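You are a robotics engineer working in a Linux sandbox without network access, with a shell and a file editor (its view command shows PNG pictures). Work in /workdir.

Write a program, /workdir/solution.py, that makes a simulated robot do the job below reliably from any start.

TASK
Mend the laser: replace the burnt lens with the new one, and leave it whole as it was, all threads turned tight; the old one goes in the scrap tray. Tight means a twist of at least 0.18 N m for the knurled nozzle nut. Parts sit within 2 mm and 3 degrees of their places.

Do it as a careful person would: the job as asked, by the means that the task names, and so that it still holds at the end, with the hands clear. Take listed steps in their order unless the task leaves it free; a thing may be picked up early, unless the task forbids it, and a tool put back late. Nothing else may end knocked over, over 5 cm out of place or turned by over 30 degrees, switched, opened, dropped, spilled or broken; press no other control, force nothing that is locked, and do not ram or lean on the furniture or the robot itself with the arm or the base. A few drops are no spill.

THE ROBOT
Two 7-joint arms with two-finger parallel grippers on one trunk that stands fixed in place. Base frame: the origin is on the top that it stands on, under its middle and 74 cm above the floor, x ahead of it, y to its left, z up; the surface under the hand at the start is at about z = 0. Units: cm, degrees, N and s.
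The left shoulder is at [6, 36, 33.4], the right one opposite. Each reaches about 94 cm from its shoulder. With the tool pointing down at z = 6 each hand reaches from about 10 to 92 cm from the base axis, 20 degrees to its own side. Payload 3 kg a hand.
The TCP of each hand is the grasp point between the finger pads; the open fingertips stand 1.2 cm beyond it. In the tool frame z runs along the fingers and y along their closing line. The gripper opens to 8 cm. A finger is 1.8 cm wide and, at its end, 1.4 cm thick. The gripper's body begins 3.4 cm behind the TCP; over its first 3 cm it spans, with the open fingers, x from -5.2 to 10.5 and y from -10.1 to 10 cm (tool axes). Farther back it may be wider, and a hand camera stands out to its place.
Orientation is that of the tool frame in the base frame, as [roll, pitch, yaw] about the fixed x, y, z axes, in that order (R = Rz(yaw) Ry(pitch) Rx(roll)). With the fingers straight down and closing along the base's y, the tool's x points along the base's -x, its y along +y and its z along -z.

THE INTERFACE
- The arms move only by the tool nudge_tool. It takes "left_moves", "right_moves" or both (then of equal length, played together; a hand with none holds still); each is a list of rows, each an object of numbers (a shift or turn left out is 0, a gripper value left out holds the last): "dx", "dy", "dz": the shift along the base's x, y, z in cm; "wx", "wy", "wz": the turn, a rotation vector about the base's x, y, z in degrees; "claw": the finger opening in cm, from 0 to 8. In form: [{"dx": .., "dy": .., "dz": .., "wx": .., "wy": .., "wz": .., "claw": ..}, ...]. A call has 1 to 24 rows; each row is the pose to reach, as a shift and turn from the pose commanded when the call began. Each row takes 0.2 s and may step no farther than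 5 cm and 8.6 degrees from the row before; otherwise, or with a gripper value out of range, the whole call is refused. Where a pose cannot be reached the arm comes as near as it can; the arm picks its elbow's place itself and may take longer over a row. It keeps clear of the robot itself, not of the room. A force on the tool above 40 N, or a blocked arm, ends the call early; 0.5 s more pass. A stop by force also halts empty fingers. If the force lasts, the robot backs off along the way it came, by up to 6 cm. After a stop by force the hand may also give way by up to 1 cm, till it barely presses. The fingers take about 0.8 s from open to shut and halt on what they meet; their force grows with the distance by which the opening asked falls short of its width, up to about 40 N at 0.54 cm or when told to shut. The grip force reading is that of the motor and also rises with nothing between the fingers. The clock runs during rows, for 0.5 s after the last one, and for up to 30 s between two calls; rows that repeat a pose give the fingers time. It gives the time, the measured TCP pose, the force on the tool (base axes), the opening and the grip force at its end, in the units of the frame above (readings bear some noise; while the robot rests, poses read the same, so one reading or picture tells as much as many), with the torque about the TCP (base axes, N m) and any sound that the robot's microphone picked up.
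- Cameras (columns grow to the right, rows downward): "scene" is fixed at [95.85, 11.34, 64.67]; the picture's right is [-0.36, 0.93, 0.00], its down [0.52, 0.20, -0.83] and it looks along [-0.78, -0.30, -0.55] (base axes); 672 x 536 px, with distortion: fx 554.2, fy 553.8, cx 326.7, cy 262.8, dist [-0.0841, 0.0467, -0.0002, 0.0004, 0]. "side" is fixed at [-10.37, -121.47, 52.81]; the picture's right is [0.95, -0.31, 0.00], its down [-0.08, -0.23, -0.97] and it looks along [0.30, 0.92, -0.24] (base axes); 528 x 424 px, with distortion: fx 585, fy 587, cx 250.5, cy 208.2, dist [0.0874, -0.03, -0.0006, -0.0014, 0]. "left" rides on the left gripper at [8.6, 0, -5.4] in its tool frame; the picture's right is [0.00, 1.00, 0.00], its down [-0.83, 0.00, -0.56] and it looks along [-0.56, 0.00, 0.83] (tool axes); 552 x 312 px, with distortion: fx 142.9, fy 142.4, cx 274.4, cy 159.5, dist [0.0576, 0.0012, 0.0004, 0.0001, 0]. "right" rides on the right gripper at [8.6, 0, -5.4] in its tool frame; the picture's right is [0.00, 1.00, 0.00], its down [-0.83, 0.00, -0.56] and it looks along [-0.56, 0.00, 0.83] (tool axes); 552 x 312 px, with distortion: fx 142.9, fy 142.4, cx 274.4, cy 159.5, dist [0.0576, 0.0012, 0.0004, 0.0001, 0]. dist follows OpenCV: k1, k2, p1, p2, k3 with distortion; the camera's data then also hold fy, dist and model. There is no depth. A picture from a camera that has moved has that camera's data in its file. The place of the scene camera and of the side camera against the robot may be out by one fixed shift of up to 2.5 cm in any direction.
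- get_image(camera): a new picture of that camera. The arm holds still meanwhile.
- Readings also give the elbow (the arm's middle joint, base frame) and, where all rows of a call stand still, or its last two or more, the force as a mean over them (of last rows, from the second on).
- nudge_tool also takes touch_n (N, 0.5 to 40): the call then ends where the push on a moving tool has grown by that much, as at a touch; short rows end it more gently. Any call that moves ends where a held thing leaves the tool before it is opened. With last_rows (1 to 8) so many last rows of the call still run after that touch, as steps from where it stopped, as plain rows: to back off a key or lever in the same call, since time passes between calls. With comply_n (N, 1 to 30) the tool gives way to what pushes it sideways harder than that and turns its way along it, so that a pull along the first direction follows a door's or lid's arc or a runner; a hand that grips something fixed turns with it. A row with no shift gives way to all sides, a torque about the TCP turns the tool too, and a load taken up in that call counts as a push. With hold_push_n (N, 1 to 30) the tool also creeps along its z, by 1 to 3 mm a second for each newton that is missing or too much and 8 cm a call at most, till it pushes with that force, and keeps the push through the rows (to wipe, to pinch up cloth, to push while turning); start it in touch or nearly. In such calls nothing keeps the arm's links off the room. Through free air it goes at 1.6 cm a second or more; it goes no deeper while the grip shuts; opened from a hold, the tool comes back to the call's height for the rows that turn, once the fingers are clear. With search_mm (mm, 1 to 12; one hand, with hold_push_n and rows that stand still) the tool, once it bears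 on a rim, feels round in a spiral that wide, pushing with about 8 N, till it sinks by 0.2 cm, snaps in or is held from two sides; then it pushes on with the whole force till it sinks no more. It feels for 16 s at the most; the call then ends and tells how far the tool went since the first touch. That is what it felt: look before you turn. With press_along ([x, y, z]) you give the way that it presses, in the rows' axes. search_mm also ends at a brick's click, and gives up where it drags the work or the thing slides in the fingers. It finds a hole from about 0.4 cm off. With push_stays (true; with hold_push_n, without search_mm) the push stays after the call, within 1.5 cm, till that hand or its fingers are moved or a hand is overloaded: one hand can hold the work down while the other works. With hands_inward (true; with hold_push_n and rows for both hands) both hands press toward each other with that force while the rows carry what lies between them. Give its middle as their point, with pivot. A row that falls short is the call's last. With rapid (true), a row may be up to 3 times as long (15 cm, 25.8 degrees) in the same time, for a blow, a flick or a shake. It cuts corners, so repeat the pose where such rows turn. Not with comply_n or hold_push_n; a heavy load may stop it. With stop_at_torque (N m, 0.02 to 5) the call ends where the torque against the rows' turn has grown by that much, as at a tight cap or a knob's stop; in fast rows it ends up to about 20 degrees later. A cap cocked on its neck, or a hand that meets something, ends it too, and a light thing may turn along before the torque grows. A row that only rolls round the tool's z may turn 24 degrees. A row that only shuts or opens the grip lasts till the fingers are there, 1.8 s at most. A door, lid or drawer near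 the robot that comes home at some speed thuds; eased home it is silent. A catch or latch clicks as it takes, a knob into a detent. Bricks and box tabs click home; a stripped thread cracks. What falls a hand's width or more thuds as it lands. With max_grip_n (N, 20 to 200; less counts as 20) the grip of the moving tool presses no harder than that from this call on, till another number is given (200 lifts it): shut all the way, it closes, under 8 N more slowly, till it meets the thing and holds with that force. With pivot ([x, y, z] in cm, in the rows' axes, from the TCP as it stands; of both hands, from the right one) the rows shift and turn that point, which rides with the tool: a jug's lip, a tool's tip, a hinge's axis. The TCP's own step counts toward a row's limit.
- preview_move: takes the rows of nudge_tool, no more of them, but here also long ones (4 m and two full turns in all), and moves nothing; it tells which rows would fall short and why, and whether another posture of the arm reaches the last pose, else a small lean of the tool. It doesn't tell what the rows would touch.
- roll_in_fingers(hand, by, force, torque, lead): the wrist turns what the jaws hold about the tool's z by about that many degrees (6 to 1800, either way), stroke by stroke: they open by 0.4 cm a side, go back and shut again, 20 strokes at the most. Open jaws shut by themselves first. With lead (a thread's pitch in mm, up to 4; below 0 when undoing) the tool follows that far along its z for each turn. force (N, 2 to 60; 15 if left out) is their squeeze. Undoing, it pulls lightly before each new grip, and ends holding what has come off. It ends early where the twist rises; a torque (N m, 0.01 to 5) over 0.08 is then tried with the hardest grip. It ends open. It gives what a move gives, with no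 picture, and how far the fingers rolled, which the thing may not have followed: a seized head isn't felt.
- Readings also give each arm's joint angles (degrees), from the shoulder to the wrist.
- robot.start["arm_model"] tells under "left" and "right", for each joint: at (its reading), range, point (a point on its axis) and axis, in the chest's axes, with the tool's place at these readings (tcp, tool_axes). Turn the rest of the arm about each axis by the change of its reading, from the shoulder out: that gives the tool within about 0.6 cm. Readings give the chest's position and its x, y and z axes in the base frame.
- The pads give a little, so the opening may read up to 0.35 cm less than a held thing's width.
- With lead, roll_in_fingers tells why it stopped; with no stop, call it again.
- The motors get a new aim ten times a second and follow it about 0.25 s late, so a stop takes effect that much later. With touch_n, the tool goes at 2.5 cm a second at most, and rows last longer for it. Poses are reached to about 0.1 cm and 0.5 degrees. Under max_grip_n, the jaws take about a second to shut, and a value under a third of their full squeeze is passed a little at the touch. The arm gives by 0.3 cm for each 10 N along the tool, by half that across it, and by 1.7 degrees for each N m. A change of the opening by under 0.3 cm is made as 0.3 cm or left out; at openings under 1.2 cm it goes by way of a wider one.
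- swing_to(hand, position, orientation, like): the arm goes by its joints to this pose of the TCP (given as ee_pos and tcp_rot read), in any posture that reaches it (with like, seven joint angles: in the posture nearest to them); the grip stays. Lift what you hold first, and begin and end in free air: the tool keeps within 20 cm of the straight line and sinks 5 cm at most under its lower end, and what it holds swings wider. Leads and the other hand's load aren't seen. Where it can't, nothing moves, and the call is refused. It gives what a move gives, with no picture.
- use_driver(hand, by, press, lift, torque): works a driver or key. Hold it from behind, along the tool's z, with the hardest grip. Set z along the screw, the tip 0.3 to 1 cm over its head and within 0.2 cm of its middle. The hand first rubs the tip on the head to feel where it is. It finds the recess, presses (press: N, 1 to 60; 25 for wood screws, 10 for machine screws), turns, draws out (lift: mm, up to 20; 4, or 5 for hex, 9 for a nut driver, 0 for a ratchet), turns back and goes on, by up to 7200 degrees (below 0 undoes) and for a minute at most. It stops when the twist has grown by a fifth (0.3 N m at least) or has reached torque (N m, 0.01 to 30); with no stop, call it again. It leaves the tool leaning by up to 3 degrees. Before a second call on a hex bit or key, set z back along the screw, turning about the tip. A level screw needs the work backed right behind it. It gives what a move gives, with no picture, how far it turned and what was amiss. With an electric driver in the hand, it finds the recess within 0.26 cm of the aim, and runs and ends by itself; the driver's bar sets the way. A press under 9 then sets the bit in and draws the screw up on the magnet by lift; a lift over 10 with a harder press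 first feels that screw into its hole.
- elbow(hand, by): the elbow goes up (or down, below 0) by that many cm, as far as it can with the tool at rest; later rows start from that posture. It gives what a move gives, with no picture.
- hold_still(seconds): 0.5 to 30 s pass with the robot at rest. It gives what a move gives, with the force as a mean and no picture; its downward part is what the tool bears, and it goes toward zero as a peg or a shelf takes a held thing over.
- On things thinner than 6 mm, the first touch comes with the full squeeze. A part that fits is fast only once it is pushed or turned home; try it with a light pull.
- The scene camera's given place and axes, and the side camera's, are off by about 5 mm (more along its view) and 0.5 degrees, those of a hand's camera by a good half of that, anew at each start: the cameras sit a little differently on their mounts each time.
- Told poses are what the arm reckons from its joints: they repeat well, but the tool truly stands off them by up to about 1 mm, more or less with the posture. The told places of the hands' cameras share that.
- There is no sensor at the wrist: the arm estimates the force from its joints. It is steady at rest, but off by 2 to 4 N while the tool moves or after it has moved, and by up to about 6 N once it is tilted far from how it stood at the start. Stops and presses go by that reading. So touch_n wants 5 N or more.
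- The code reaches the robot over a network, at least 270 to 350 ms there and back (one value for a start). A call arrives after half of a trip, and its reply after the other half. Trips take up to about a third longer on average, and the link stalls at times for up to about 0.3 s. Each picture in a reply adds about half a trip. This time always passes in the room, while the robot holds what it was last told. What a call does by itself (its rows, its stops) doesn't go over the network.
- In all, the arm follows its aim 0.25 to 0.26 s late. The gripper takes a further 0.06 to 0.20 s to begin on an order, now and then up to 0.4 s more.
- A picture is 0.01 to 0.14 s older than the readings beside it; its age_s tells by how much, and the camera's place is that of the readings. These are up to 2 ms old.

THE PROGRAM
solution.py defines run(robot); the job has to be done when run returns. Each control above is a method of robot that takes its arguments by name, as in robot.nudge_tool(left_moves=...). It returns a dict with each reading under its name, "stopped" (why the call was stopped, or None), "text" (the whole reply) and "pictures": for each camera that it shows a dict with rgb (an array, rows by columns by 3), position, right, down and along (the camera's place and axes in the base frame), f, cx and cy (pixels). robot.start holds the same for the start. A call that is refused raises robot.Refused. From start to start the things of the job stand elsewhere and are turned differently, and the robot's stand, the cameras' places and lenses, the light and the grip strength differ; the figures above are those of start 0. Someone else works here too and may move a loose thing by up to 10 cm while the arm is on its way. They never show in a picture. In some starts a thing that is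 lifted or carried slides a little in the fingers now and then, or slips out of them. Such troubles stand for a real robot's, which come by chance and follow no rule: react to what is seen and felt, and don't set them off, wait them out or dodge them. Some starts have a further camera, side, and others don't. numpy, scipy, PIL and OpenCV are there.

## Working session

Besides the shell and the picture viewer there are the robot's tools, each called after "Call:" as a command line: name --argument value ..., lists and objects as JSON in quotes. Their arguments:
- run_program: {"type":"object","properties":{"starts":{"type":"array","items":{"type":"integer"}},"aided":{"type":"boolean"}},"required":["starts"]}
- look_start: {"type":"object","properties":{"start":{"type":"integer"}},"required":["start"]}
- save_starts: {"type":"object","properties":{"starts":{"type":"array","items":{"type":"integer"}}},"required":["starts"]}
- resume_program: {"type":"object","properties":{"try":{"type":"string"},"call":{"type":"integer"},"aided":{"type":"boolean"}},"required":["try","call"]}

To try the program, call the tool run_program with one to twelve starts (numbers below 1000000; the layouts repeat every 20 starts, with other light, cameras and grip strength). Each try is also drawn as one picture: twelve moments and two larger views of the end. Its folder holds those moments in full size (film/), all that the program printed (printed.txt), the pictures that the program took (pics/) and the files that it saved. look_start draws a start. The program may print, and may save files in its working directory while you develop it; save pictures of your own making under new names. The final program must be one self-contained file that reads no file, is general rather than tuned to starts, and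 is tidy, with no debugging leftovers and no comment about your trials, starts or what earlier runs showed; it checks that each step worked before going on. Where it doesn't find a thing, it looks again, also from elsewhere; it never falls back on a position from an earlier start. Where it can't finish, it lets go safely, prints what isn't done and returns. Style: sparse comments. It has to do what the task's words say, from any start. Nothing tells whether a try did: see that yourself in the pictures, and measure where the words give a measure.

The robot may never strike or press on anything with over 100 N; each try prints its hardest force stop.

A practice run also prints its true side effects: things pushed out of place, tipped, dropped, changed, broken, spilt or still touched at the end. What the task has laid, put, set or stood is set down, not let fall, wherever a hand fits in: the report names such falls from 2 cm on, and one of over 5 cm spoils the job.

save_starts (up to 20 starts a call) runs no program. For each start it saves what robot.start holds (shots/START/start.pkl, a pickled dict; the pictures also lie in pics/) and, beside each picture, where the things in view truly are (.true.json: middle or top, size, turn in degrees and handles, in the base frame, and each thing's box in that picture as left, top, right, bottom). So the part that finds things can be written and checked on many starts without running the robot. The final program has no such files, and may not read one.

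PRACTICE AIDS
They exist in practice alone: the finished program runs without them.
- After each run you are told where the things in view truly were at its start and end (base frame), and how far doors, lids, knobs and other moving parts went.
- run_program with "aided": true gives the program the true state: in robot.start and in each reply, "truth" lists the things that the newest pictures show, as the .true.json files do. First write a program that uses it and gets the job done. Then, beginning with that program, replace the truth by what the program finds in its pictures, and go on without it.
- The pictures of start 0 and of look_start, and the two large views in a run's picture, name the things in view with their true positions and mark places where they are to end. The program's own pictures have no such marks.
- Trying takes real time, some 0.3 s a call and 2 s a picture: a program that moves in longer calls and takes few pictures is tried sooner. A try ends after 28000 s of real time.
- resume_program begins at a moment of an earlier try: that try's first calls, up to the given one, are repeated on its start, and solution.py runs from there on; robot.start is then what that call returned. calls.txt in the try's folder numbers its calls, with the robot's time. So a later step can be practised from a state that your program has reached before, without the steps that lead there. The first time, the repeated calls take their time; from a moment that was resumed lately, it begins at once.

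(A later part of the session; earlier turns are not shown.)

```bash
cd /workdir && head -c 29000 src/f_job.py
```

```text
# ---------------------------------------------------------------- the job

class Part:
    """A loose thing. place is its pose in the head; pose is where it was last known to be."""

    def __init__(self, name, kind, place=None, entry=0.0):
        self.name, self.kind, self.place, self.entry = name, kind, place, entry
        self.pose = None
        self.fitted = self.astray = False
        self.grips_tried, self.setbacks = [], 0
        self.idle_twist = 0.0

    def waist(self):
        return apply(self.pose, (0, 0, self.kind.waist))

    def stands(self):
        return tilt_of(self.pose) < 0.5 and abs(self.pose[2, 3]) < 0.05


class Job:
    def __init__(self, robot):
        readings = dict(robot.start)
        self.robot = robot
        self.arms = [Arm(robot, side, readings) for side in ("left", "right")]
        self.main, self.arm = self.arms
        self.room = Room()
        self.head = None
        self.nuts = [Part("nozzle nut", NUT, place, STUD_TOP - NUT_Z) for place in NUT_PLACES]
        self.plate = Part("gas nozzle", PLATE, PLATE_PLACE, STUD_TOP - PLATE_Z)
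        self.ring = Part("pressure ring", RING, pose((0, 0, RING_Z)), 0.6)
        self.burnt = Part("burnt lens", BURNT, pose((0, 0, LENS_Z)), 0.6)
        self.lens = Part("new lens", LENS, pose((0, 0, LENS_Z)), 0.6)
        self.tray = Part("scrap tray", TRAY)
        self.parts = self.nuts + [self.plate, self.ring, self.burnt, self.lens, self.tray]

    def steps(self):
        """The job as (words, action, part); an action tells whether it is finished."""
        return ([("find the laser head, the new lens and the scrap tray", self.survey, self.lens)]
                + [(f"take off the {part.name}", self.remove, part)
                   for part in self.nuts + [self.plate, self.ring]]
                + [("put the burnt lens in the scrap tray", self.scrap, self.burnt)]
                + [(f"fit the {part.name}", self.refit, part)
                   for part in [self.lens, self.ring, self.plate] + self.nuts[::-1]]
                + [("check the nuts", self.finish, self.nuts[1])])

    def persist(self, action, part):
        mishaps, upset = [], False
        for _ in range(16):
            try:
                if upset:
                    self.recover(part)
                upset = False
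                if action(part):
                    return
            except Mishap as mishap:
                mishaps.append(str(mishap))
                if mishaps.count(str(mishap)) == 5:
                    raise GiveUp(mishap) from None
                print(f"Trying again: {mishap}.")
                upset = True
        raise GiveUp(f"the {part.name} could not be handled")

    # ---- getting about

    def other(self, arm):
        return self.arms[arm is self.arms[0]]

    def use(self, arm):
        """Make arm the working one, with the other out of its way."""
        if arm is not self.arm:
            self.withdraw()
            self.arm = arm

    def withdraw(self):
        rest = Arm.REST[self.arm.side]
        self.map_room()
        self.travel(tool_pose(rest, self.arm.bearing(rest)))

    def look(self):
        view = self.arm.look()
        self.room.note(view)
        return view

    def obstacles(self, but=None):
        parts = [p for p in self.parts if p.pose is not None and p is not but]
        return [(BODY, self.head)] + [(p.kind, p.pose) for p in parts]

    def map_room(self, but=None):
        if self.head is not None:
            known = but is not None and but.pose is not None
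            self.room.build(self.obstacles(but), [(but.kind, but.pose)] if known else [])

    def hand_points(self, opening):
        arm = self.arm
        load = [apply(arm.held, skin(arm.part.kind.solids, 0.6))] if arm.part else []
        return np.vstack([skin(fingers(opening), 0.8), HAND_SKIN] + load)

    def route(self, goal):
        """Waypoints of the lowest clear way to goal: up, across, down."""
        start = self.arm.tool
        points = self.hand_points(self.arm.opening)

        def room(poses, wary):
            return min(self.room.clearance(apply(T, points), wary) for T in poses)

        margin = np.clip(room([start, goal], False) - 0.1, 0.9, 1.6)
        wary_margin = np.clip(room([start, goal], True) - 0.1, -1.0, margin)
        for height in np.arange(min(start[2, 3], goal[2, 3], 33), 33.5):
            up, over = (self.arm.lifted(T, max(height - T[2, 3], 0)) for T in (start, goal))
            across = [up] + self.arm.line(over, 1.5, up)
            if room(across, False) >= margin and room(across, True) >= wary_margin:
                break
        return [up] * bool(height > start[2, 3]) + [over] + [goal] * bool(height > goal[2, 3])

    def travel(self, goal, detours=2):
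        try:
            for T in self.route(goal):
                self.arm.fly(T)
        except Hemmed:
            if not detours or not self.sidestep():
                raise
            self.travel(goal, detours - 1)

    def sidestep(self):
        """Shift the hand to where the arm has more room; False if there is no such place."""
        arm, points = self.arm, self.hand_points(self.arm.opening)
        for T in sorted((pose(shift) @ arm.tool for shift in circle(8, 0, 8)), key=self.awkwardness):
            room = min(self.room.clearance(apply(between, points)) for between in arm.line(T, 1.5))
            if room > 0.8 and arm.can_follow([T, raised(T, 4)]):
                arm.fly(T)
                return True
        return False

    def handiest(self, point, yaws):
        return max((tool_pose(point, yaw) for yaw in yaws), key=lambda T: self.arm.wrist_turn(T)[1])

    def awkwardness(self, T):
        """How near a pose brings the arm to its limits, the other arm or the middle post."""
        arm = self.arm
        flange, spare = apply(T, (0, 0, -25)), arm.wrist_turn(T)[1]
        if spare < 12 or arm.radius(flange) > 82:
            return np.inf
        (wrist, bend), span = arm.wrist_at(T), arm.span(T)
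        # Bent backward, the wrist flips over.
        if bend < -8 or span < 20:
            return np.inf
        if tilt_of(T) < 165 and self.room.clearance(apply(wrist, WRIST_SKIN)) < 0.2:
            return np.inf
        return (0.6 * max(25 - self.other(arm).radius(flange), 0)
                + 0.4 * max(17 - min(norm(flange[:2]), norm(wrist[:2, 3])), 0)
                + 0.02 * max(45 - spare, 0) + 0.15 * max(4 - bend, 0) + 0.5 * max(25 - span, 0))

    def first_reachable(self, options, hover, retreat=0):
        """The cheapest of (cost, tool pose, ...) that the arm can get to from above and rise from."""
        tried = []
        for cost, T, *rest in sorted(options, key=lambda option: option[0]):
            if cost == np.inf or len(tried) == 70:
                break
            if not any(alike(T, other) for other in tried) and not self.arm.was_blocked_near(T):
                tried.append(T)
                if self.arm.can_follow(self.route(raised(T, hover)) + [T, raised(T, retreat)]):
                    return T, *rest
        return None

    # ---- finding things

    def overviews(self, around=None):
        """Pairs of opposite pictures, first over a point and then over the whole bench."""
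        arm = self.arm
        places = [(32, 0, 40), (24, -14, 32), (34, 18, 32), (40, -26, 34), (18, 4, 32), (54, 30, 34),
                  (56, -38, 34)]
        if around is not None:
            places.insert(0, (around[0], min(around[1], 36), 31))
        for place in places:
            place = arm.within_reach(np.array(place, float))
            goal = tool_pose(place, arm.bearing(place) + 45 * arm.wrist_sign)
            if arm.can_follow(self.route(goal)):
                self.travel(goal)
                first = self.look()
                arm.swivel(-180 * arm.wrist_sign)
                yield [first, self.look()]

    def close_views(self, part, point):
        """Three pictures from round a point, taken as near as the hand can turn there."""
        arm = self.arm
        self.map_room(part)
        hand = self.hand_points(arm.opening)[::2]
        sweep = np.vstack([apply(tool_pose((0, 0, 0), yaw), hand) for yaw in range(0, 360, 30)])
        shifts = np.vstack([np.zeros((1, 3)), circle(5, 0, 8), circle(10, 0, 8)])
        options = []
        for shift in shifts:
            for height in np.arange(7, 30, 1.5):
                place = arm.within_reach(point + shift + (0, 0, height))
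                if self.room.clearance(place + sweep, wary=True) >= 1.3:
                    goal = tool_pose(place, arm.bearing(place) + 75 * arm.wrist_sign)
                    options.append((height + norm((place - point)[:2]) + 6 * self.awkwardness(goal), goal))
                    break
        for _, goal in sorted(options, key=lambda option: option[0])[:8]:
            turned = [goal @ pose(turn=(0, 0, k * 120 * arm.wrist_sign)) for k in (1, 2)]
            if arm.can_follow(self.route(goal) + turned):
                self.travel(goal)
                views = [self.look()]
                for _ in turned:
                    arm.swivel(-120 * arm.wrist_sign)
                    views.append(self.look())
                return views
        return []

    def may_rest(self, part, waists):
        """Nothing comes to lie inside a thing, or under another part."""
        things = self.obstacles(part)
        overhead = [distance_to(things[1:], waists + (0, 0, dz)) for dz in (1.5, 2.5, 3.5)]
        return (distance_to(things, waists) > 0.2) & (np.min(overhead, 0) > 0.4)

    def resting_places(self, part):
        """Where the waist of a loose part may be: on the table, in the tray or on the head."""
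        self.map_room(part)
        table = grid(np.arange(-8, 62, 0.5), np.arange(-70, Room.LEFT_LIMIT - 3, 0.5), part.kind.waist)
        above = apply(self.head, grid(np.arange(-9, 13, 0.5), np.arange(-11, 11.1, 0.5), np.arange(2, 15)))
        above = above[distance_to(self.obstacles(part), above) < part.kind.waist + 1.8]
        centres = np.r_[table[~self.room.deep_in_mound(table) & (norm(table, axis=1) > 7)], above]
        centres = centres[self.may_rest(part, centres)]
        for twin in self.nuts if part.kind is NUT else []:
            if twin is not part:
                centres = centres[norm(centres - twin.waist(), axis=1) > 2.3]
        return centres

    def examine(self, part, point, far_views=()):
        """Set the part's pose if a close look shows it near a point."""
        views = self.close_views(part, point) or far_views
        centres = self.resting_places(part)
        centres = centres[norm((centres - point)[:, :2], axis=1) < 5]
        for centre in islice(patches(views, part.kind, centres), 2):
            T, support = fit_lying(views, part.kind, centre, self.obstacles(part))
            if support > 0.53 and self.may_rest(part, apply(T, (0, 0, part.kind.waist))):
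                if tilt_of(T) < 4 and abs(T[2, 3]) < 0.25:
                    T = upright(T[:3, 3] * (1, 1, 0), yaw_of(T))
                if not part.kind.round and T[:3, 1] @ part.pose[:3, 1] < 0:
                    T = T @ upright((0, 0, 0), 180)
                part.pose, part.fitted = T, False
                return True
        return False

    def seek(self, part, view_sets):
        examined = []
        for views in view_sets:
            centres = self.resting_places(part)
            points = list(islice(patches(views, part.kind, centres[self.arm.radius(centres) < 78]), 4))
            if part.pose is not None:
                points.sort(key=lambda point: max(norm((point - part.waist())[:2]), 15))
            for point in points:
                if all(norm(point - other) > 2 for other in examined):
                    examined.append(point)
                    if self.examine(part, point, views):
                        return True
        return False

    def hunt(self, part, view_sets=()):
        """Find a loose part with the working hand's camera, or else with the other's."""
        arm, around = self.arm, None if part.pose is None else part.waist()
        if not self.seek(part, chain(view_sets, self.overviews(around))):
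            self.use(self.other(arm))
            if not self.seek(part, self.overviews(around)):
                raise GiveUp(f"the {part.name} is nowhere to be seen")
            self.use(arm)

    def follow(self, part):
        """Correct the pose of an upright part from one picture; False if it is not there."""
        view, kind = self.look(), part.kind
        slack = ON_TABLE[:5] + (1e-3 if kind.round else 5,)
        fits = [fit([view], [(kind, np.eye(4))], pose(shift) @ part.pose, slack, self.obstacles(part))
                for shift in np.r_[np.zeros((1, 3)), circle(0.5, 0, 4)]]
        T, support = max(fits, key=lambda found: found.support)
        if support < 0.55 or norm((T - part.pose)[:3, 3]) > 1.0:
            return False
        part.pose = T
        return True

    def find_tray(self, views):
        T, score = search(views, TRAY, (30, 0), 48)
        if score > 0.6:
            self.tray.pose = T
        return score > 0.6

    def hunt_tray(self):
        around = None if self.tray.pose is None else self.tray.pose[:3, 3]
        if not any(self.find_tray(views) for views in self.overviews(around)):
            raise GiveUp("the scrap tray is nowhere to be seen")

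    def survey(self, lens):
        self.use(self.main)
        for views in self.overviews():
            head, score = search(views, HEAD, (30, 0), 48)
            if score > 0.65:
                break
        else:
            raise GiveUp("the laser head is nowhere to be seen")
        self.head = fit(views, WHOLE_HEAD, head, reaches=(3, 2, 1.5)).pose
        self.note_fitted(self.parts[:5])
        self.main, helper = sorted(self.arms, key=lambda arm: abs(arm.radius(self.head[:3, 3]) - 50))
        self.use(helper)
        self.calibrate(self.close_views(None, apply(self.head, (0, 0, 8))))
        self.use(self.main)
        views += self.measure_head()
        if not self.find_tray(views):
            self.hunt_tray()
        self.hunt(lens, [views])
        return True

    def note_fitted(self, parts):
        for part in parts:
            part.pose, part.fitted = self.head @ part.place, True

    def calibrate(self, views):
        """Opposite views of the head give the camera's mounting error and the head's pose, or None."""
        if views:
            head, support = fit(views, WHOLE_HEAD, self.head, calibrate=True,
                                reaches=(10, 8, 6, 5, 4, 3, 3, 2, 1.5, 1.5))
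            if support > 0.68:
                return head
        self.arm.camera.error = np.zeros(6)
        return None

    def measure_head(self):
        arm = self.arm
        self.map_room()
        middle = self.handiest(apply(self.head, (0, 0, 19)), yaw_of(self.head) + np.array([-90, 90]))
        self.travel(middle @ pose(turn=(0, 0, 89)))
        views = [self.look()]
        for _ in range(2):
            arm.swivel(89)
            views.append(self.look())
        head = self.calibrate(views)
        if head is None:
            raise Mishap("the laser head does not look as expected")
        self.head = head
        self.note_fitted(self.parts[:5])
        arm.open(NUT_OPENING)
        close_up = tool_pose(apply(self.nuts[0].pose, (0, 0, 3.6)), yaw_of(arm.tool))
        arm.move(raised(close_up, 19 - close_up[2, 3]))
        arm.move(close_up, 2.0)
        views.append(arm.look())
        arm.roll(-178)
        views.append(arm.look())
        self.head = fit(views, WHOLE_HEAD, self.head, calibrate=True, reaches=(3, 2, 1.5, 1.5)).pose
        self.note_fitted(self.parts[:5])
        return views[:3]

    def measure_grip(self, part):
        """Update how the part sits in the fingers: most likely it has only slid down, if at all."""
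        arm = self.arm
        view = arm.look()
        spin = 1e-3 if part.kind.round else 5
        slid, moved = (fit([view], [(part.kind, arm.held)], view.tool, slack, reaches=(7, 5, 3, 2, 1.5, 1.5))
                       for slack in ((1e-3, 0.15, 0.6, 1e-3, 1e-3, spin), (0.6, 0.15, 0.6, 0.3, 12, spin)))
        T, support = moved if slid.support < min(0.6, moved.support - 0.15) else slid
        if support < 0.45:
            raise Mishap(f"the {part.name} is not where it should be in the fingers")
        arm.held = inv(view.tool) @ T @ arm.held

    def is_seated(self, part, view, least_support=0.45):
        place = self.head @ part.place
        slack = (0.3, 0.3, 0.3, 3, 3, 1e-3 if part.kind.round else 3)
        T, support = fit([view], [(part.kind, np.eye(4))], place, slack, self.obstacles(part),
                         reaches=(4, 3, 2, 1.5))
        error = inv(place) @ T
        in_place = norm(error[:2, 3]) < 0.45 and abs(error[2, 3]) < 0.28 and tilt_of(error) < 3.5
        return in_place and support > least_support

    # ---- taking things

    def take(self, part, arm):
        """Take a part from wherever it is; False if the other arm had to bring it within reach."""
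        if part.fitted:
            self.use(arm)
            self.take_out(part)
            return True
        helper = self.other(arm)
        takers = (helper, arm) if helper.radius(part.waist()) < 19 else (arm, helper)
        # Where one arm has failed to right a toppled part, the other gets a turn.
        for taker in takers[::-1] if part.setbacks % 2 else takers:
            self.use(taker)
            if self.pick_up(part):
                if taker is helper:
                    self.park(part, self.arms)
                return taker is arm
        raise GiveUp(f"there is no clear way to the {part.name}")

    def remove(self, part):
        return part.stands() or self.take(part, self.main) and self.park(part)

    def refit(self, part):
        return self.take(part, self.main) and self.install(part)

    def recover(self, part):
        arm = self.arm
        if arm.holding():
            arm.slide(raised(arm.tool, 3), 0.5, touch_n=15)
            self.park(part)
            return
        if arm.part:
            part.pose, part.astray = upright(arm.tool[:3, 3] * (1, 1, 0), yaw_of(arm.tool @ arm.held)), True
        elif part.pose is not None and norm(part.waist() - arm.tool[:3, 3]) < 9:
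            part.astray = True
        arm.open(max(arm.opening, part.kind.width + 0.65))
        arm.slide(backed(arm.tool, 4), 1.0, touch_n=15)
        if part.astray:
            self.find_again(part)
            part.astray = False

    def find_again(self, part):
        arm, seat = self.arm, self.head @ part.place
        if norm((seat - arm.tool)[:2, 3]) < 2 and self.is_seated(part, self.look(), 0.7):
            self.note_fitted([part])
            return
        self.hunt(part)
        error = inv(seat) @ part.pose
        threaded = part.kind is NUT and error[2, 3] < THREAD_DEPTH + 0.3
        if norm(error[:2, 3]) < 0.3 and tilt_of(error) < 6 and (threaded or abs(error[2, 3]) < 0.3):
            self.note_fitted([part])

    def grip(self, part, least_width):
        arm = self.arm
        arm.close()
        if not least_width < arm.opening < part.kind.width + 0.25:
            raise Mishap(f"the fingers missed the {part.name}")
        self.note_held(part)

    def note_held(self, part):
        arm, kind = self.arm, part.kind
        arm.part, arm.held, arm.width = part, inv(arm.tool) @ part.pose, arm.opening
        if kind.round and arm.holds_squarely():
            waist = apply(arm.held, (0, 0, kind.waist)) * (1, 0, 1)
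            arm.held = pose(waist, (0, 180 - righting_lean(arm.held), 0)) @ pose((0, 0, -kind.waist))

    def head_grip(self, part):
        """The tool's pose at a fitted part: across the head, clear of the studs, for lens and ring."""
        across = 0 if part.kind in (NUT, PLATE) else 90
        point = apply(self.head @ part.place, (0, 0, part.kind.grip_z))
        if part.kind is NUT:
            point[2] = ABOVE_NOZZLE
        return self.handiest(point, yaw_of(self.head) + across + np.array([0, 180]))

    def descend_onto(self, goal):
        arm = self.arm
        arm.move(backed(goal, 0.5), 0.5, touch_n=8)
        arm.move(goal, 0.15, touch_n=6)
        arm.settle(goal, 0.08)

    def approach_fitted(self, part):
        goal = self.head_grip(part)
        self.map_room()
        self.arm.spread(NUT_OPENING if part.kind is NUT else part.kind.width + 1.2)
        self.travel(raised(goal, part.pose[2, 3] + part.kind.height + 3.2 - goal[2, 3]))
        self.descend_onto(goal)

    def take_out(self, part):
        arm = self.arm
        self.approach_fitted(part)
        if part.kind is NUT:
            self.unscrew(part)
        else:
            self.grip(part, part.kind.width - 0.35)
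        part.fitted = False
        arm.move(raised(arm.tool, part.entry + (0.3 if part.kind is NUT else 1.8)), 0.4, touch_n=15)

    def unscrew(self, nut):
        arm = self.arm
        for rise in np.arange(1, 20) * PITCH * arm.STROKE / 360:
            arm.regrip(1, ABOVE_NOZZLE)
            arm.stroke(arm.STROKE)
            if rise > 0.9 * THREAD_DEPTH:
                nut.pose = raised(self.head @ nut.place, THREAD_DEPTH)
                self.note_held(nut)
                if arm.pulls_free(1.0):
                    return
        raise GiveUp("a nut does not come off")

    def grips(self, part, cramped):
        """Ways to take a loose part, as (cost, tool pose, width); the cheapest set it upright.

        In a cramped place the hand may also cant sideways and take the part with its very tips.
        """
        kind, axis, waist = part.kind, part.pose[:3, 2], part.waist()
        body = apply(part.pose, skin(kind.solids, 0.5))
        habit = yaw_of(self.head) + 90 if kind.round else yaw_of(part.pose)
        yaws = np.arange(0, 360, 10) + (habit if tilt_of(part.pose) < 5 else yaw_of(part.pose))
        cants = (0, -13, 13) if cramped else (0,)
        for lean, cant, yaw in product((0, -12, MIN_LEAN, 12, 25, 40, 55), cants, yaws):
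            T = tool_pose(waist, yaw, lean) @ pose(turn=(cant, 0, 0))
            width, needed = kind.width, righting_lean(inv(T) @ part.pose)
            left_over = abs(needed - np.clip(needed, MIN_LEAN, 60))
            cost = 3 * (abs(needed) > 5) + 0.08 * left_over + 4 * (left_over > 103)
            skew, depth = abs(T[:3, 1] @ axis), (kind.grip_z - kind.waist) * abs(T[:3, 2] @ axis)
            if skew > 0.25 and kind.round:
                width, cost = 2 * abs((body - waist) @ T[:3, 1]).max(), 14
            elif skew > 0.9:
                # A plate that stands on edge is pinched by its upper edge.
                T[:3, 3] = body[body[:, 2] > body[:, 2].max() - 0.4].mean(0)
                width, cost, depth = 1.8, 14, 0.25
            elif skew > 0.25:
                continue
            cost += 0.01 * abs(lean) + 0.002 * abs(wrap(2 * (yaw - habit))) + 2 * skew
            T = T @ pose((0, 0, -depth))
            lift = max(0.2 - apply(T, self.hand_points(width))[:, 2].min(), 0)
            T = raised(T, lift)
            depths = [0] + [0.5] * bool(waist[2] > 2.8 or depth + lift < 0.6)
            if cramped and kind.round and abs(T[:3, 2] @ axis) > 0.85:
                x, y, z = apply(inv(T), body).T
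                rim = max(z[(abs(x) < 0.4) & (side * y > 0.4)].min(initial=0.7) for side in (-1, 1))
                depths.append(0.7 - rim)
            for shallower in depths:
                grip = T @ pose((0, 0, -shallower))
                hand = PALM + HAND_CAMERA + ([] if kind.round else fingers(width + 0.6))
                passing = np.vstack([apply(inv(backed(grip, dz)), body) for dz in range(6)])
                if min(solid.distance(passing).min() for solid in hand) > 0.15:
                    yield cost + 2 * shallower, grip, width

    def plan_pick(self, part, cramped=False):
        """A clear, reachable grip and the opening for it, or None."""
        self.map_room(part)
        options = []
        for cost, T, width in self.grips(part, cramped):
            cost += self.awkwardness(T) + 4 * sum(alike(T, other) for other in part.grips_tried)
            if cost == np.inf:
                continue
            if part is self.plate and part.stands():
                cost += 3 * (self.arm.wrist_turn(self.head @ part.place @ inv(part.pose) @ T)[1] < 30)
            way = [backed(T, dz) for dz in (0, 1.5, 3, 5, 8)] + [raised(T, 3)]
            palm = min(self.room.clearance(apply(on_way, HAND_SKIN)) for on_way in way)
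            cost += 25 * max(0.25 - palm, 0) - min(palm, 2.5)
            for opening in (width + 1.5, width + 0.6) if palm > (-0.25 if cramped else 0.25) else ():
                points = skin(fingers(opening), 0.6)
                tips = min(self.room.clearance(apply(on_way, points)) for on_way in way)
                if tips > 0.1:
                    options.append((cost - 1.5 * min(tips, 1) - opening + width, T, opening))
        plan = self.first_reachable(options, 4)
        return plan if plan or cramped else self.plan_pick(part, True)

    def pick_up(self, part):
        arm, kind = self.arm, part.kind
        for looked_again in (False, True):
            plan = self.plan_pick(part)
            if plan is None:
                return False
            goal, opening = plan
            part.grips_tried.append(goal)
            expected = part.pose
            top = apply(expected, skin(kind.solids))[:, 2].max()
            arm.spread(opening)
            self.travel(backed(goal, top + 2.8 - goal[2, 3]))
            if not part.stands() or self.follow(part) or looked_again:
                break
            self.hunt(part)
        self.descend_onto(part.pose @ inv(expected) @ goal)
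        self.grip(part, kind.width - 0.35 if part.stands() else 0.5)
        part.grips_tried.clear()
        arm.move(raised(arm.tool, 3), 0.5, touch_n=15)
        return True

    # ---- putting things down

    def setting_pose(self, lean):
        """The tool's pose that sets its load down at the origin, and how far the load then falls."""
        arm = self.arm
        T = tool_pose((0, 0, 0), 0, lean)
        load = apply(T @ arm.held, skin(arm.part.kind.solids, 0.5))[:, 2].min()
        lowest = min(apply(T, self.hand_points(arm.opening))[:, 2].min(), load)
        waist = apply(T @ arm.held, (0, 0, arm.part.kind.waist))
        return pose((-waist[0], -waist[1], -lowest)) @ T, load - lowest

    def plan_spot(self, part, arms, lean):
        """A tool pose that sets the held part on bare table, where arms can take it again."""
        arm, steep = self.arm, lean > 45
        setting = self.setting_pose(lean)[0]
        spots = grid(np.arange(10, 58, 2), np.arange(-44, 45, 2), 0)
        free = self.room.clearance(spots[:, None] + circle(1.5, 0.5, 8)) > 2
        spots = spots[free & (arm.radius(spots) > 27)]
        here = arm.tool[:3, 3] * (1, 1, 0)
        over_head = (distance_to([(BODY, self.head)], np.linspace(here, spots, 20)) < 1).mean(0)
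        cost = norm(spots - here, axis=1) * (1 + 2 * over_head) + 3 * np.maximum(19 - norm(spots, axis=1), 0)
        for a in arms:
            cost += 6 * np.maximum((40 if steep else 35) - a.radius(spots), 0)
            cost += 6 * np.maximum(a.radius(spots) - 68, 0)
            cost += 3 * np.maximum(28 - self.other(a).radius(spots), 0)
        for thing in (self.lens, self.tray):
            if thing is not part and not thing.fitted:
                apart = norm(spots - thing.pose[:3, 3], axis=1)
                cost += 3 * np.maximum((15 if part is self.plate else 10) - apart, 0)
        axis = (setting @ arm.held)[:3, 2]
        topples, next_grip = axis[2] < 0.8, tool_pose((0, 0, part.kind.grip_z), 0)
        if topples:
            next_grip = tool_pose((0, 0, 1.9), np.degrees(np.arctan2(-axis[1], -axis[0])), MIN_LEAN)
        points = np.r_[apply(setting, self.hand_points(part.kind.width + 1.5))[::2],
                       apply(next_grip, self.hand_points(8))[::3]]
        options = []
        for yaw in yaw_of(arm.tool) + np.arange(-180, 180, 20):
            inward = abs(wrap(yaw - np.array([arm.bearing(spot) for spot in spots])))
            some = np.nonzero((inward < 60) | (not steep))[0]
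            some = some if steep else some[np.argsort(cost[some])[:150]]
            room = self.room.clearance(spots[some, None] + apply(upright((0, 0, 0), yaw), points), wary=True)
            for i, clear in zip(some[room > 1.0], room[room > 1.0]):
                spot = upright(spots[i], yaw)
                T = spot @ setting
                turn = 0.3 * inward[i] if steep else 0.08 * abs(arm.wrist_turn(T)[0])
                awkward = self.awkwardness(T) + (min(self.awkwardness(spot @ next_grip), 5) if topples else 0)
                options.append((cost[i] - 6 * min(clear, 2.8) + turn + 6 * awkward, T))
        return self.first_reachable(options, 3, 12)

    def set_down(self, part, goal, opening):
        arm = self.arm
        arm.move(raised(goal, 1.5),
```

```bash
cd /workdir && tail -c +29001 src/f_job.py; cat src/z_debug.py
```

```text
 0.5, touch_n=8)
        if arm.lower(goal, beyond=0.6) > 1.3:
            raise Mishap(f"something is under the {part.name}")
        part.pose = arm.tool @ arm.held
        arm.open(opening)
        arm.move(raised(arm.tool, max(part.kind.height - part.kind.grip_z + 2.5, 4.5)), 1.5)

    def park(self, part, arms=None):
        """Set the held part on the table, leaning to right it; tells whether it then stands."""
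        arm, former_tilt = self.arm, tilt_of(part.pose)
        self.map_room(part)
        lean = present = righting_lean(inv(arm.tool))
        if arm.holds_squarely():
            lean = np.clip(righting_lean(arm.held), MIN_LEAN, 66)
            while lean > 45 and self.setting_pose(lean)[1] > 0.9:
                lean -= 2
        plan = (self.plan_spot(part, arms or [arm], lean) or self.plan_spot(part, [arm], min(lean, 44))
                or self.plan_spot(part, [arm], present))
        if plan is None:
            raise GiveUp(f"there is no room to set the {part.name} down")
        level = tilt_of(plan[0] @ arm.held) < 3 and arm.holds_squarely()
        self.travel(raised(plan[0], 3))
        self.set_down(part, plan[0], part.kind.width + 1.5)
        if level:
            part.pose = upright(part.pose[:3, 3] * (1, 1, 0), yaw_of(part.pose))
        if not (level and self.follow(part) or self.examine(part, part.waist())):
            self.hunt(part)
        tilt = tilt_of(part.pose)
        part.setbacks = 0 if tilt < 10 else part.setbacks + (tilt > former_tilt - 20)
        return tilt < 10

    def scrap(self, part):
        carrier = min(self.arms, key=lambda arm: abs(arm.radius(self.tray.pose[:3, 3]) - 58))
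        if part.fitted and carrier.radius(self.head[:3, 3]) < 32:
            self.take(part, self.main)
            self.park(part, self.arms)
            return False
        self.use(carrier)
        self.hunt_tray()
        return self.take(part, carrier) and self.discard(part)

    def plan_discard(self):
        arm = self.arm
        self.map_room(self.burnt)
        points = self.hand_points(BURNT.width + 0.7)
        options = []
        for lean in (0, 12, -12):
            for yaw in yaw_of(self.tray.pose) + np.arange(0, 360, 15):
                for shift in grid((-1.5, 0, 1.5), (-1.5, 0, 1.5), TRAY_FLOOR):
                    T = upright(apply(self.tray.pose, shift), yaw) @ pose(turn=(0, lean, 0)) @ inv(arm.held)
                    T = raised(T, 2.6 * np.sin(np.radians(abs(lean))))
                    room = self.room.clearance(apply(raised(T, 1.2), points))
                    if room > 0.4:
                        turn = abs(arm.wrist_turn(T)[0])
                        options.append((0.15 * abs(lean) + 0.6 * self.awkwardness(T) - 2 * room
                                        + 0.2 * norm(shift) + 0.003 * turn, T))
        plan = self.first_reachable(options, 4)
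        if plan is None:
            raise Mishap("there is no clear way into the scrap tray")
        return plan[0]

    def discard(self, part):
        arm, tray = self.arm, self.tray
        if tilt_of(arm.held) < 155 or not arm.holds_squarely():
            self.park(part)
            return False
        for _ in range(4):
            goal, expected = self.plan_discard(), tray.pose
            self.travel(raised(goal, 4))
            if not self.find_tray([self.look()]):
                self.park(part)
                self.hunt_tray()
                return False
            if norm((tray.pose - expected)[:3, 3]) < 1.0:
                break
        else:
            raise Mishap("the scrap tray keeps being elsewhere")
        self.set_down(part, goal, part.kind.width + 0.7)
        part.pose = upright(np.r_[part.pose[:2, 3], TRAY_FLOOR])
        if not self.follow(part):
            self.hunt(part)
        x, y, z = apply(inv(tray.pose), part.waist())
        return abs(x) < 4 and abs(y) < 5 and z < 2

    # ---- rebuilding

    def install(self, part):
        arm = self.arm
        if not arm.holds_upright():
            self.park(part)
            return False
        place = self.head @ part.place
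        if part.kind.round:
            place = upright(place[:3, 3], yaw_of(arm.tool if part.kind is NUT else self.head_grip(part)))
        if arm.wrist_turn(place @ inv(arm.held))[1] < 15:
            place = place @ upright((0, 0, 0), 180)
        rest = THREAD_DEPTH if part.kind is NUT else 0.0
        self.map_room(part)
        self.travel(raised(place @ inv(arm.held), part.entry + 1.8))
        if part.kind is NUT:
            arm.roll(arm.wind_up_angle(-1))
            place = upright(place[:3, 3], yaw_of(arm.tool))
        for attempt in range(3):
            self.measure_grip(part)
            if not arm.holds_upright():
                self.park(part)
                return False
            goal = tool_pose((place @ inv(arm.held))[:3, 3], yaw_of(place @ inv(arm.held)))
            arm.settle(raised(goal, part.entry + 0.3))
            gap = arm.lower(raised(goal, rest))
            if gap > 0.22:
                gap = arm.feel_in(raised(goal, rest), 2 + attempt)
                gap = arm.lower(raised(arm.tool, -gap)) if gap > 0.22 else gap
            if gap <= 0.22:
                break
            arm.move(raised(goal, part.entry + 1.8), 0.5)
        else:
            raise Mishap(f"the {part.name} does not go into its place")
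        if part.kind is NUT:
            self.screw_on(part)
        else:
            arm.open(part.kind.width + 1.0)
        self.note_fitted([part])
        arm.move(raised(arm.tool, part.kind.height - part.kind.grip_z + 3.2), 1.0)
        if part.kind is NUT:
            arm.roll(arm.wrist_turn(self.head_grip(part))[0])
        if not self.is_seated(part, self.look()):
            raise Mishap(f"the {part.name} does not sit right")
        return True

    def screw_on(self, nut):
        arm = self.arm
        for _ in range(3):
            arm.nudge([{"dz": -0.1}])
            start = arm.tool
            arm.stroke(-arm.STROKE)
            if not arm.pulls_free(0.5):
                break
            arm.roll(arm.wind_up_angle(-1))
            arm.lower(start)
        else:
            raise Mishap("the nut's thread does not catch")
        arm.open(NUT_OPENING)
        self.note_fitted([nut])
        arm.settle(tool_pose(self.head_grip(nut)[:3, 3], yaw_of(arm.tool)), 0.06)
        idle = []
        for _ in range(int(360 * THREAD_DEPTH / PITCH / arm.STROKE) - 1):
            arm.regrip(-1, ABOVE_NOZZLE)
            idle.append(arm.twist())
            arm.stroke(-arm.STROKE, stop_at_torque=3 * TIGHT)
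            idle.append(arm.twist())
        nut.idle_twist = np.median(idle)
        self.tighten(nut)

    def tighten(self, nut):
        """Turn on in short steps until the nut keeps withstanding the twist as the pads creep round it."""
        arm, withstood = self.arm, []
        for _ in range(5):
            arm.regrip(-1, ABOVE_NOZZLE)
            for _ in range(int(arm.STROKE / 20)):
                arm.stroke(-20, step=11)
                withstood.append(arm.twist() - nut.idle_twist >= TIGHT)
                if sum(withstood[-7:]) >= 3:
                    arm.open(NUT_OPENING)
                    return
        raise GiveUp("a nut does not come tight")

    def finish(self, nut):
        """The first nut is tried again, since the second may have eased it."""
        if not nut.fitted:
            self.refit(nut)
            return False
        self.approach_fitted(nut)
        self.tighten(nut)
        self.arm.move(raised(self.arm.tool, 7), 1.5)
        self.arm.roll(self.arm.wrist_turn(self.head_grip(nut))[0])
        view = self.look()
        for part in self.nuts + [self.plate]:
            if not self.is_seated(part, view):
                raise GiveUp(f"the {part.name} does not sit right")
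        return True

    def let_go(self):
        arm = self.arm
        if arm.holding():
            with suppress(Mishap, GiveUp):
                self.park(arm.part)
        still_held, arm.part = arm.holding(), None
        if still_held:
            arm.slide(raised(arm.tool, 1.3 - arm.tool[2, 3]), 0.5, touch_n=8)
        arm.open(min(arm.opening + 0.7, 8))
        arm.slide(raised(arm.tool, 4), 2.0)
        with suppress(Mishap):
            self.withdraw()


def run(robot):
    job = Job(robot)
    steps = job.steps()
    try:
        while steps:
            job.persist(*steps[0][1:])
            del steps[0]
        print("The lens is replaced and the head is whole and tight.")
    except (GiveUp, robot.Refused) as trouble:
        print(f"Stopped: {trouble}. Not done: " + "; ".join(step[0] for step in steps))
    with suppress(robot.Refused):
        job.let_go()


# ======== development wrapper
import pickle, time, traceback, sys
np.set_printoptions(precision=2, suppress=True, linewidth=200)
LOG = open('log.txt', 'w'); CALLS = open('calls.pkl', 'wb'); STATE = {'n': 0, 'truth': None, 'clock': 0, 'k': 0}
def log(*a):
    print(f"[{STATE['clock']:.0f}|{STATE['k']}]", *a, file=LOG, flush=True)
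def where():
    f = sys._getframe(2); out = []
    while f and len(out) < 3:
        if f.f_code.co_name not in ('nudge', 'slide', 'fly', 'call', '_call', 'g', '<lambda>'): out.append(f.f_code.co_name)
        f = f.f_back
    return '<'.join(out)
_c0 = Arm.call
def _call(self, name, **kw):
    w = where(); before = (self.tool, self.reading('joint angles'))
    try: _c0(self, name, **kw)
    finally:
        pickle.dump((self.side, name, kw, before, self.tool, self.reading('joint angles'), self.reading('elbow'), self.stopped), CALLS); CALLS.flush()
        STATE['k'] += 1
        r = self.readings; STATE['clock'] = r['clock']; T = self.tool
        extra = [l for l in r['text'].split('\n') if not l.startswith(('left_', 'right_', 'left j', 'right j', 'chest', 'clock', 'stopped', 'head pan', 'stops so far'))]
        log('  ', self.side[0], w, T[:3, 3], 'yaw %.1f tilt %.1f' % (wrap(yaw_of(T)), 180 - tilt_of(T)), 'F', self.reading('contact_force'), 'Tz', self.reading('wrist_torque')[2], 'w', self.opening, 'g', self.reading('gripper_force'), 'q1,3,7', *[round(self.reading('joint angles')[i]) for i in (0, 2, 6)], 'el', np.round(self.reading('elbow')).astype(int), (self.stopped or '').split('; the commanded')[0][:110], extra or '')
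Arm.call = _call
_cf = Arm.can_follow
def can_follow(self, w):
    ok = _cf(self, w); STATE['k'] += 1
    log('   preview', self.side[0], w[-1][:3, 3], 'yaw %.0f tilt %.0f' % (wrap(yaw_of(w[-1])), 180 - tilt_of(w[-1])), ok); return ok
Arm.can_follow = can_follow
def look(self):
    reply = self.robot.get_image(camera=self.side); STATE['k'] += 1
    p = reply['pictures'][self.side]; STATE['n'] += 1; STATE['truth'] = reply.get('truth')
    pickle.dump(dict(picture=p, tool=self.tool, mount=self.camera.mount.copy(), side=self.side, parts=[(q.pose, q.fitted) for q in STATE['job'].parts], tag=STATE.get('tag'), opening=self.opening, error=self.camera.error, table=self.camera.table, held=self.held, truth=reply.get('truth'), part=self.part and self.part.name, where=where(), head=STATE['job'].head), open(f"v{STATE['n']:03d}.pkl", 'wb'))
    self.learn_bias(np.array(p['position']))
    T = camera_pose(p) @ inv(self.camera.mount)
    log('look', STATE['n'], where(), 'lag', T[:3, 3] - self.tool[:3, 3], *[f'true held {apply(inv(T), c)} tilt {ti}' for c, _, ti in (tru(self.part.name) if self.part else []) if norm(apply(inv(T), c)) < 4])
    return View(p, self.camera, self.opening)
Arm.look = look
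def tru(name):
    key = {'nozzle nut': 'knurled nozzle nut', 'new lens': 'lens'}.get(name, name)
    return [(t['centre'], t['yaw'], t['tilt']) for t in (STATE['truth'] or []) if t['name'] == key and 'centre' in t] or ''
_fit = fit
def fit(views, pieces, start, *a, **k):
    f = _fit(views, pieces, start, *a, **k); d = inv(start) @ f.pose; w = where()
    if not w.startswith(('attempt', '<listcomp><follow', 'follow')):
        log('   fit', w, 'at', (f.pose @ pieces[0][1])[:3, 3], 'd', d[:3, 3], turn_between(np.eye(4), d), 'support %.2f' % f.support, *(['cam', views[0].camera.error] if k.get('calibrate') else []))
    return f
_fl = fit_lying
def fit_lying(views, kind, centre, things):
    f = _fl(views, kind, centre, things); log('   lying', centre, '->', apply(f.pose, (0, 0, kind.height / 2)), 'tilt %.0f support %.2f' % (tilt_of(f.pose), f.support)); return f
_search = search
def search(*a, **k):
    T, s = _search(*a, **k); log('   search', T[:3, 3], 'yaw %.0f score %.2f' % (yaw_of(T), s)); return T, s
def spy(name):
    f = getattr(Job, name)
    def g(self, *a, **k):
        part = next((x for x in a if isinstance(x, Part)), None); nm = part.name if part else ''
        if name in ('take', 'recover', 'hunt', 'relay'): log('==', name, nm)
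        t = time.process_time(); r = f(self, *a, **k)
        if name in ('measure_grip', 'follow', 'is_seated', 'examine'):
            log('->', name, nm, r, *(['held', self.arm.held[:3, 3], 'tilt %.1f' % (180 - tilt_of(self.arm.held))] if name == 'measure_grip' else [part.pose[:3, 3]] if part.pose is not None else []), tru(nm))
        if name.startswith('plan'): log('->', name, nm, r is not None, 'cpu %.1f' % (time.process_time() - t))
        return r
    setattr(Job, name, g)
for n_ in ('take', 'recover', 'hunt', 'measure_grip', 'follow', 'examine', 'is_seated', 'plan_pick', 'plan_spot', 'plan_discard'): spy(n_)
_init = Job.__init__
def init(self, robot): _init(self, robot); STATE['job'] = self
Job.__init__ = init
_print = print
def print(*a, **k):
    if 'file' not in k: log('!!', *a)
    _print(*a, **k)
```

```bash
cd /workdir && cat ed.py; cat /tmp/r7.py; cat dev.py; cat x8.py; cat x12.py; cat /tmp/c.sh; ls runs | tail -30
```

```text
def sub(f,a,b,c=1):
    f={'a':'src/a_head.py','b':'src/b_shapes.py','c':'src/c_vision.py','d':'src/d_room.py','e':'src/e_arm.py','f':'src/f_job.py','z':'src/z_debug.py'}.get(f,f)
    s=open(f).read(); assert s.count(a)>=1,(f,a)
    if c==1: assert s.count(a)==1,('many',f,a)
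    open(f,'w').write(s.replace(a,b))
exec(open('/workdir/dev.py').read())
sets=[('040_start417',(34,)),('040_start414',(20,)),('040_start417',(37,38,39)),('040_start414',(23,24,25)),('040_start417',(70,71,72))]
V=[]
for run,ns in sets:
    vs=[lv(run,ns[0])]; vs+=[lv(run,n,vs[0].camera) for n in ns[1:]]; V.append((vs,vs[0].d['head']@pose((0,0,6))))
for c in cases('016_start*'):
    if c['idx']==4 and c['tilt']==0:
        vs=[lv(c['run'],c['close'][0])]; vs+=[lv(c['run'],n,vs[0].camera) for n in c['close'][1:3]]; V.append((vs,upright(c['centre']-(0,0.13,.97))))
for ro,bore in ((2.6,2.1),(2.6,2.0),(2.55,2.0),(2.5,2.0),(2.45,2.0),(2.5,1.95),(2.5,2.05)):
    K=Kind([Round(0,1.75,2.6,edges='sides'),Round(1.7,1.9,ro,bore=bore,edges='top')],[],5.2,.95,1.97); out=[]
    for vs,place in V:
        T,s=fit(vs,[(K,np.eye(4))],place,(0.3,.3,.3,3,3,1e-3),[(BODY,vs[0].d['head'])],reaches=(4,3,2,1.5)); e=inv(place)@T
        out.append('%5.2f/%.0f/%.2f'%(e[2,3],tilt_of(e),s))
    print(ro,bore,*out)
import sys,pickle,glob,time,json
src=''.join(open(f).read() for f in sorted(glob.glob('/workdir/src/[a-d]_*.py')))
exec(src)
np.set_printoptions(precision=3,suppress=True,linewidth=200)
MOUNT=np.eye(4); a_=np.arctan2(0.56,0.8285)
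MOUNT[:3]=np.array([[0,1,0],[-np.cos(a_),0,-np.sin(a_)],[-np.sin(a_),0,np.cos(a_)],[8.6,0,-5.4]]).T
def mkview(run,name,cam,opening=8.0,side='left'):
    d=pickle.load(open(f'/workdir/runs/{run}/{name}.pkl','rb')); p=d['pictures'][side]
    T=np.eye(4); T[:3]=np.array([p[k] for k in ("right","down","along","position")]).T
    v=View(p,cam,T@inv(MOUNT),opening); v.truth=d.get('truth'); v.raw=p['rgb']; return v
def overlay(v,pieces,T,others=(),sc=4,pad=14,box=None):
    P,D=visible_outline(v,pieces,T,others); uv=v.project(apply(T,P))
    lo=np.maximum(uv.min(0)-pad,0).astype(int); hi=np.minimum(uv.max(0)+pad,v.size).astype(int)
    if box is not None: lo,hi=np.array(box[:2]),np.array(box[2:])
    im=v.raw[lo[1]:hi[1],lo[0]:hi[0],::-1].copy()
    im[~v.open[lo[1]:hi[1],lo[0]:hi[0]],2]+=20
    im=cv2.resize(im,None,fx=sc,fy=sc,interpolation=cv2.INTER_CUBIC)
    for u in (uv-lo+0.5)*sc-0.5: cv2.circle(im,tuple(np.rint(u).astype(int)),1,(0,0,255),-1)
    return im
def tile(ims,cols,out='/workdir/v/m.png'):
    h=max(i.shape[0] for i in ims); w=max(i.shape[1] for i in ims)
    ims=[np.pad(i,((0,h-i.shape[0]),(0,w-i.shape[1]),(0,0))) for i in ims]
    while len(ims)%cols: ims.append(ims[0]*0)
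    cv2.imwrite(out,np.vstack([np.hstack(ims[k:k+cols]) for k in range(0,len(ims),cols)]))
def lv(run,n,cam=None):
    d=pickle.load(open(f'/workdir/runs/{run}/v{n:03d}.pkl','rb'))
    if cam is None:
        cam=Camera(d.get('mount',MOUNT)); cam.error=np.array(d['error']); cam.table=d['table']
    v=View(d['picture'],cam,d['opening']); v.raw=d['picture']['rgb']; v.d=d; v.truth=d['truth']; return v
def show(vs,cols=2,sc=1.5,box=None):
    ims=[]
    for v in vs:
        im=v.raw[...,::-1]
        if box: im=im[box[1]:box[3],box[0]:box[2]]
        ims.append(cv2.resize(np.ascontiguousarray(im),None,fx=sc,fy=sc,interpolation=cv2.INTER_CUBIC))
    tile(ims,cols)
import os
KINDS=[NUT,NUT,PLATE,RING,BURNT,LENS]; NAMES=['knurled nozzle nut']*2+['gas nozzle','pressure ring','burnt lens','lens']
def cases(pattern='016_start*'):
    out=[]
    for run in sorted(glob.glob('/workdir/runs/'+pattern)):
        run=os.path.basename(run); C={}
        for f in sorted(glob.glob(f'/workdir/runs/{run}/v*.pkl')):
            d=pickle.load(open(f,'rb'))
            if d.get('tag'):
                c=C.setdefault(d['tag'][0],dict(run=run,idx=d['tag'][0],drop=[],over=[],close=[]))
                c[d['tag'][1]].append(int(f[-7:-4])); c['head']=d['head']
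                if d['tag'][1]=='close':
                    c['parts']=d['parts']; p=d['parts'][c['idx']][0][:3,3]+(0,0,KINDS[c['idx']].height/2)
                    ts=[t for t in d['truth'] if t['name']==NAMES[c['idx']]]
                    if ts and 'centre' not in c:
                        t=min(ts,key=lambda t:norm(t['centre']-p)); c['centre']=np.array(t['centre']); c['tilt']=t['tilt']
        out+=[c for c in C.values() if 'centre' in c]
    return out
def crop(v,p,r=3.8,size=150):
    uv=v.project(p); h=int(np.clip(r*v.focal[0]/apply(inv(v.frame()),p)[2],8,80)); u=np.rint(uv).astype(int)
    im=np.pad(v.raw[...,::-1],((200,200),(200,200),(0,0)))[u[1]+200-h:u[1]+200+h,u[0]+200-h:u[0]+200+h]
    return cv2.resize(np.ascontiguousarray(im),(size,size),interpolation=cv2.INTER_CUBIC) if im.size else np.zeros((size,size,3),np.uint8)


_nudge = Arm.nudge
DROP = {'rng': None, 'n': 0, 'last': {}}
def nudge(self, rows, **options):
    if DROP['rng'] is None: DROP['rng'] = np.random.default_rng(int(abs(self.tool[0, 3] * 1e4 + self.tool[1, 3] * 1e6)) + 1)
    rng = DROP['rng']; w = where()
    if self.part and self.holding() and 'travel' in w and len(rows) > 3 and DROP['n'] < 5 and DROP['last'].get(id(self.part), 0) < 2:
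        if rng.random() < (0.13 if self.part.kind is not NUT else 0.2):
            k = int(rng.integers(0, len(rows) - 2)); DROP['n'] += 1; DROP['last'][id(self.part)] = DROP['last'].get(id(self.part), 0) + 1
            rows = rows[:k] + [{**r, 'claw': self.opening + 1.0} for r in rows[k:k + 3]]
            log('!! INJECT', self.part.name); _print('(dropped by the harness)')
            part, self.part = self.part, None; _nudge(self, rows, **options); self.part = part
            rows, options = [{'claw': 0}], {}
    _nudge(self, rows, **options)
Arm.nudge = nudge


def run(robot):
    RUN, N, STEP = open('/workdir/v/resume.txt').read().split(); N = int(N); RUN = '/workdir/runs/' + RUN
    base = pickle.load(open(f"/workdir/shots/{int(RUN.split('start')[1]) % 20}/start.pkl", 'rb'))
    start = dict(robot.start); start['arm_model'] = base['arm_model']
    start['pictures'] = {s: robot.get_image(camera=s)['pictures'][s] for s in ('left', 'right')}
    class Proxy:
        def __getattr__(self, k): return start if k == 'start' else getattr(robot, k)
    job = Job(Proxy())
    for n in range(1, N + 1):
        d = pickle.load(open(f'{RUN}/v{n:03d}.pkl', 'rb')); arm = job.arms[d['side'] == 'right']
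        arm.camera.mount, arm.camera.error, arm.camera.table = d['mount'], np.array(d['error']), d['table']
        job.room.note(View(d['picture'], arm.camera, d['opening']))
    job.arm = arm
    import re
    line = [l for l in open(RUN + '/log.txt') if 'calibrate<survey' in l][0]
    helper = max(job.arms, key=lambda arm: abs(arm.radius(d['head'][:3, 3]) - 50))
    helper.camera.error = np.array([float(x) for x in line.split('cam [')[1].split(']')[0].split()])
    for arm in job.arms:
        arm.bias = np.array(start['pictures'][arm.side]['position']) - apply(arm.tool, arm.camera.mount[:3, 3])
    Arm.learn_bias = lambda self, eye: None
    job.head = d['head']; job.main = min(job.arms, key=lambda arm: abs(arm.radius(job.head[:3, 3]) - 50))
    for p, (T, f) in zip(job.parts, d['parts']): p.pose, p.fitted = T, f
    _, action, part = job.steps()[int(STEP)]
    job.hunt(part)
    try: job.persist(action, part); print('step done')
    except GiveUp as e: print('GiveUp', e)
    job.let_go()
#!/bin/bash
# run, first call, last call, width
awk -v a=$2 -v b=$3 '{s=$1; sub(/.*\|/,"",s); sub(/\].*/,"",s); if (s+0>=a && s+0<=b) print}' /workdir/runs/$1/log.txt | grep -v 'preview.*False\|straighten\|ghten<tr\|\] look \|settle<\|<genexpr>\|roll<swivel\|travel<overviews\|preview' | sed -e 's/ Tz [-0-9.]*//' -e 's/ g [0-9.]* / /' -e 's/(the readings are from.*//' -e 's/stopped in row/row/' -e 's/the force on the tool//' -e 's/ el \[[^]]*\]//' -e 's/^\[[0-9]*|/[/' -e 's/  */ /g' -e 's/ q1,3,7 [-0-9]* [-0-9]* [-0-9]*//' -e 's/ changed by as much as was asked/ touch/' -e 's/ (left hand)//' -e 's/ (right hand)//' | cut -c1-${4:-200}
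033_start207
034_start207
035_start302
035_start303
035_start305
035_start306
035_start307
035_start309
035_start311
035_start312
035_start313
035_start317
035_start318
035_start319
036_start306
037_start306
038_start306
039_start306
040_start400
040_start401
040_start404
040_start406
040_start408
040_start410
040_start412
040_start414
040_start415
040_start416
040_start417
040_start418
```

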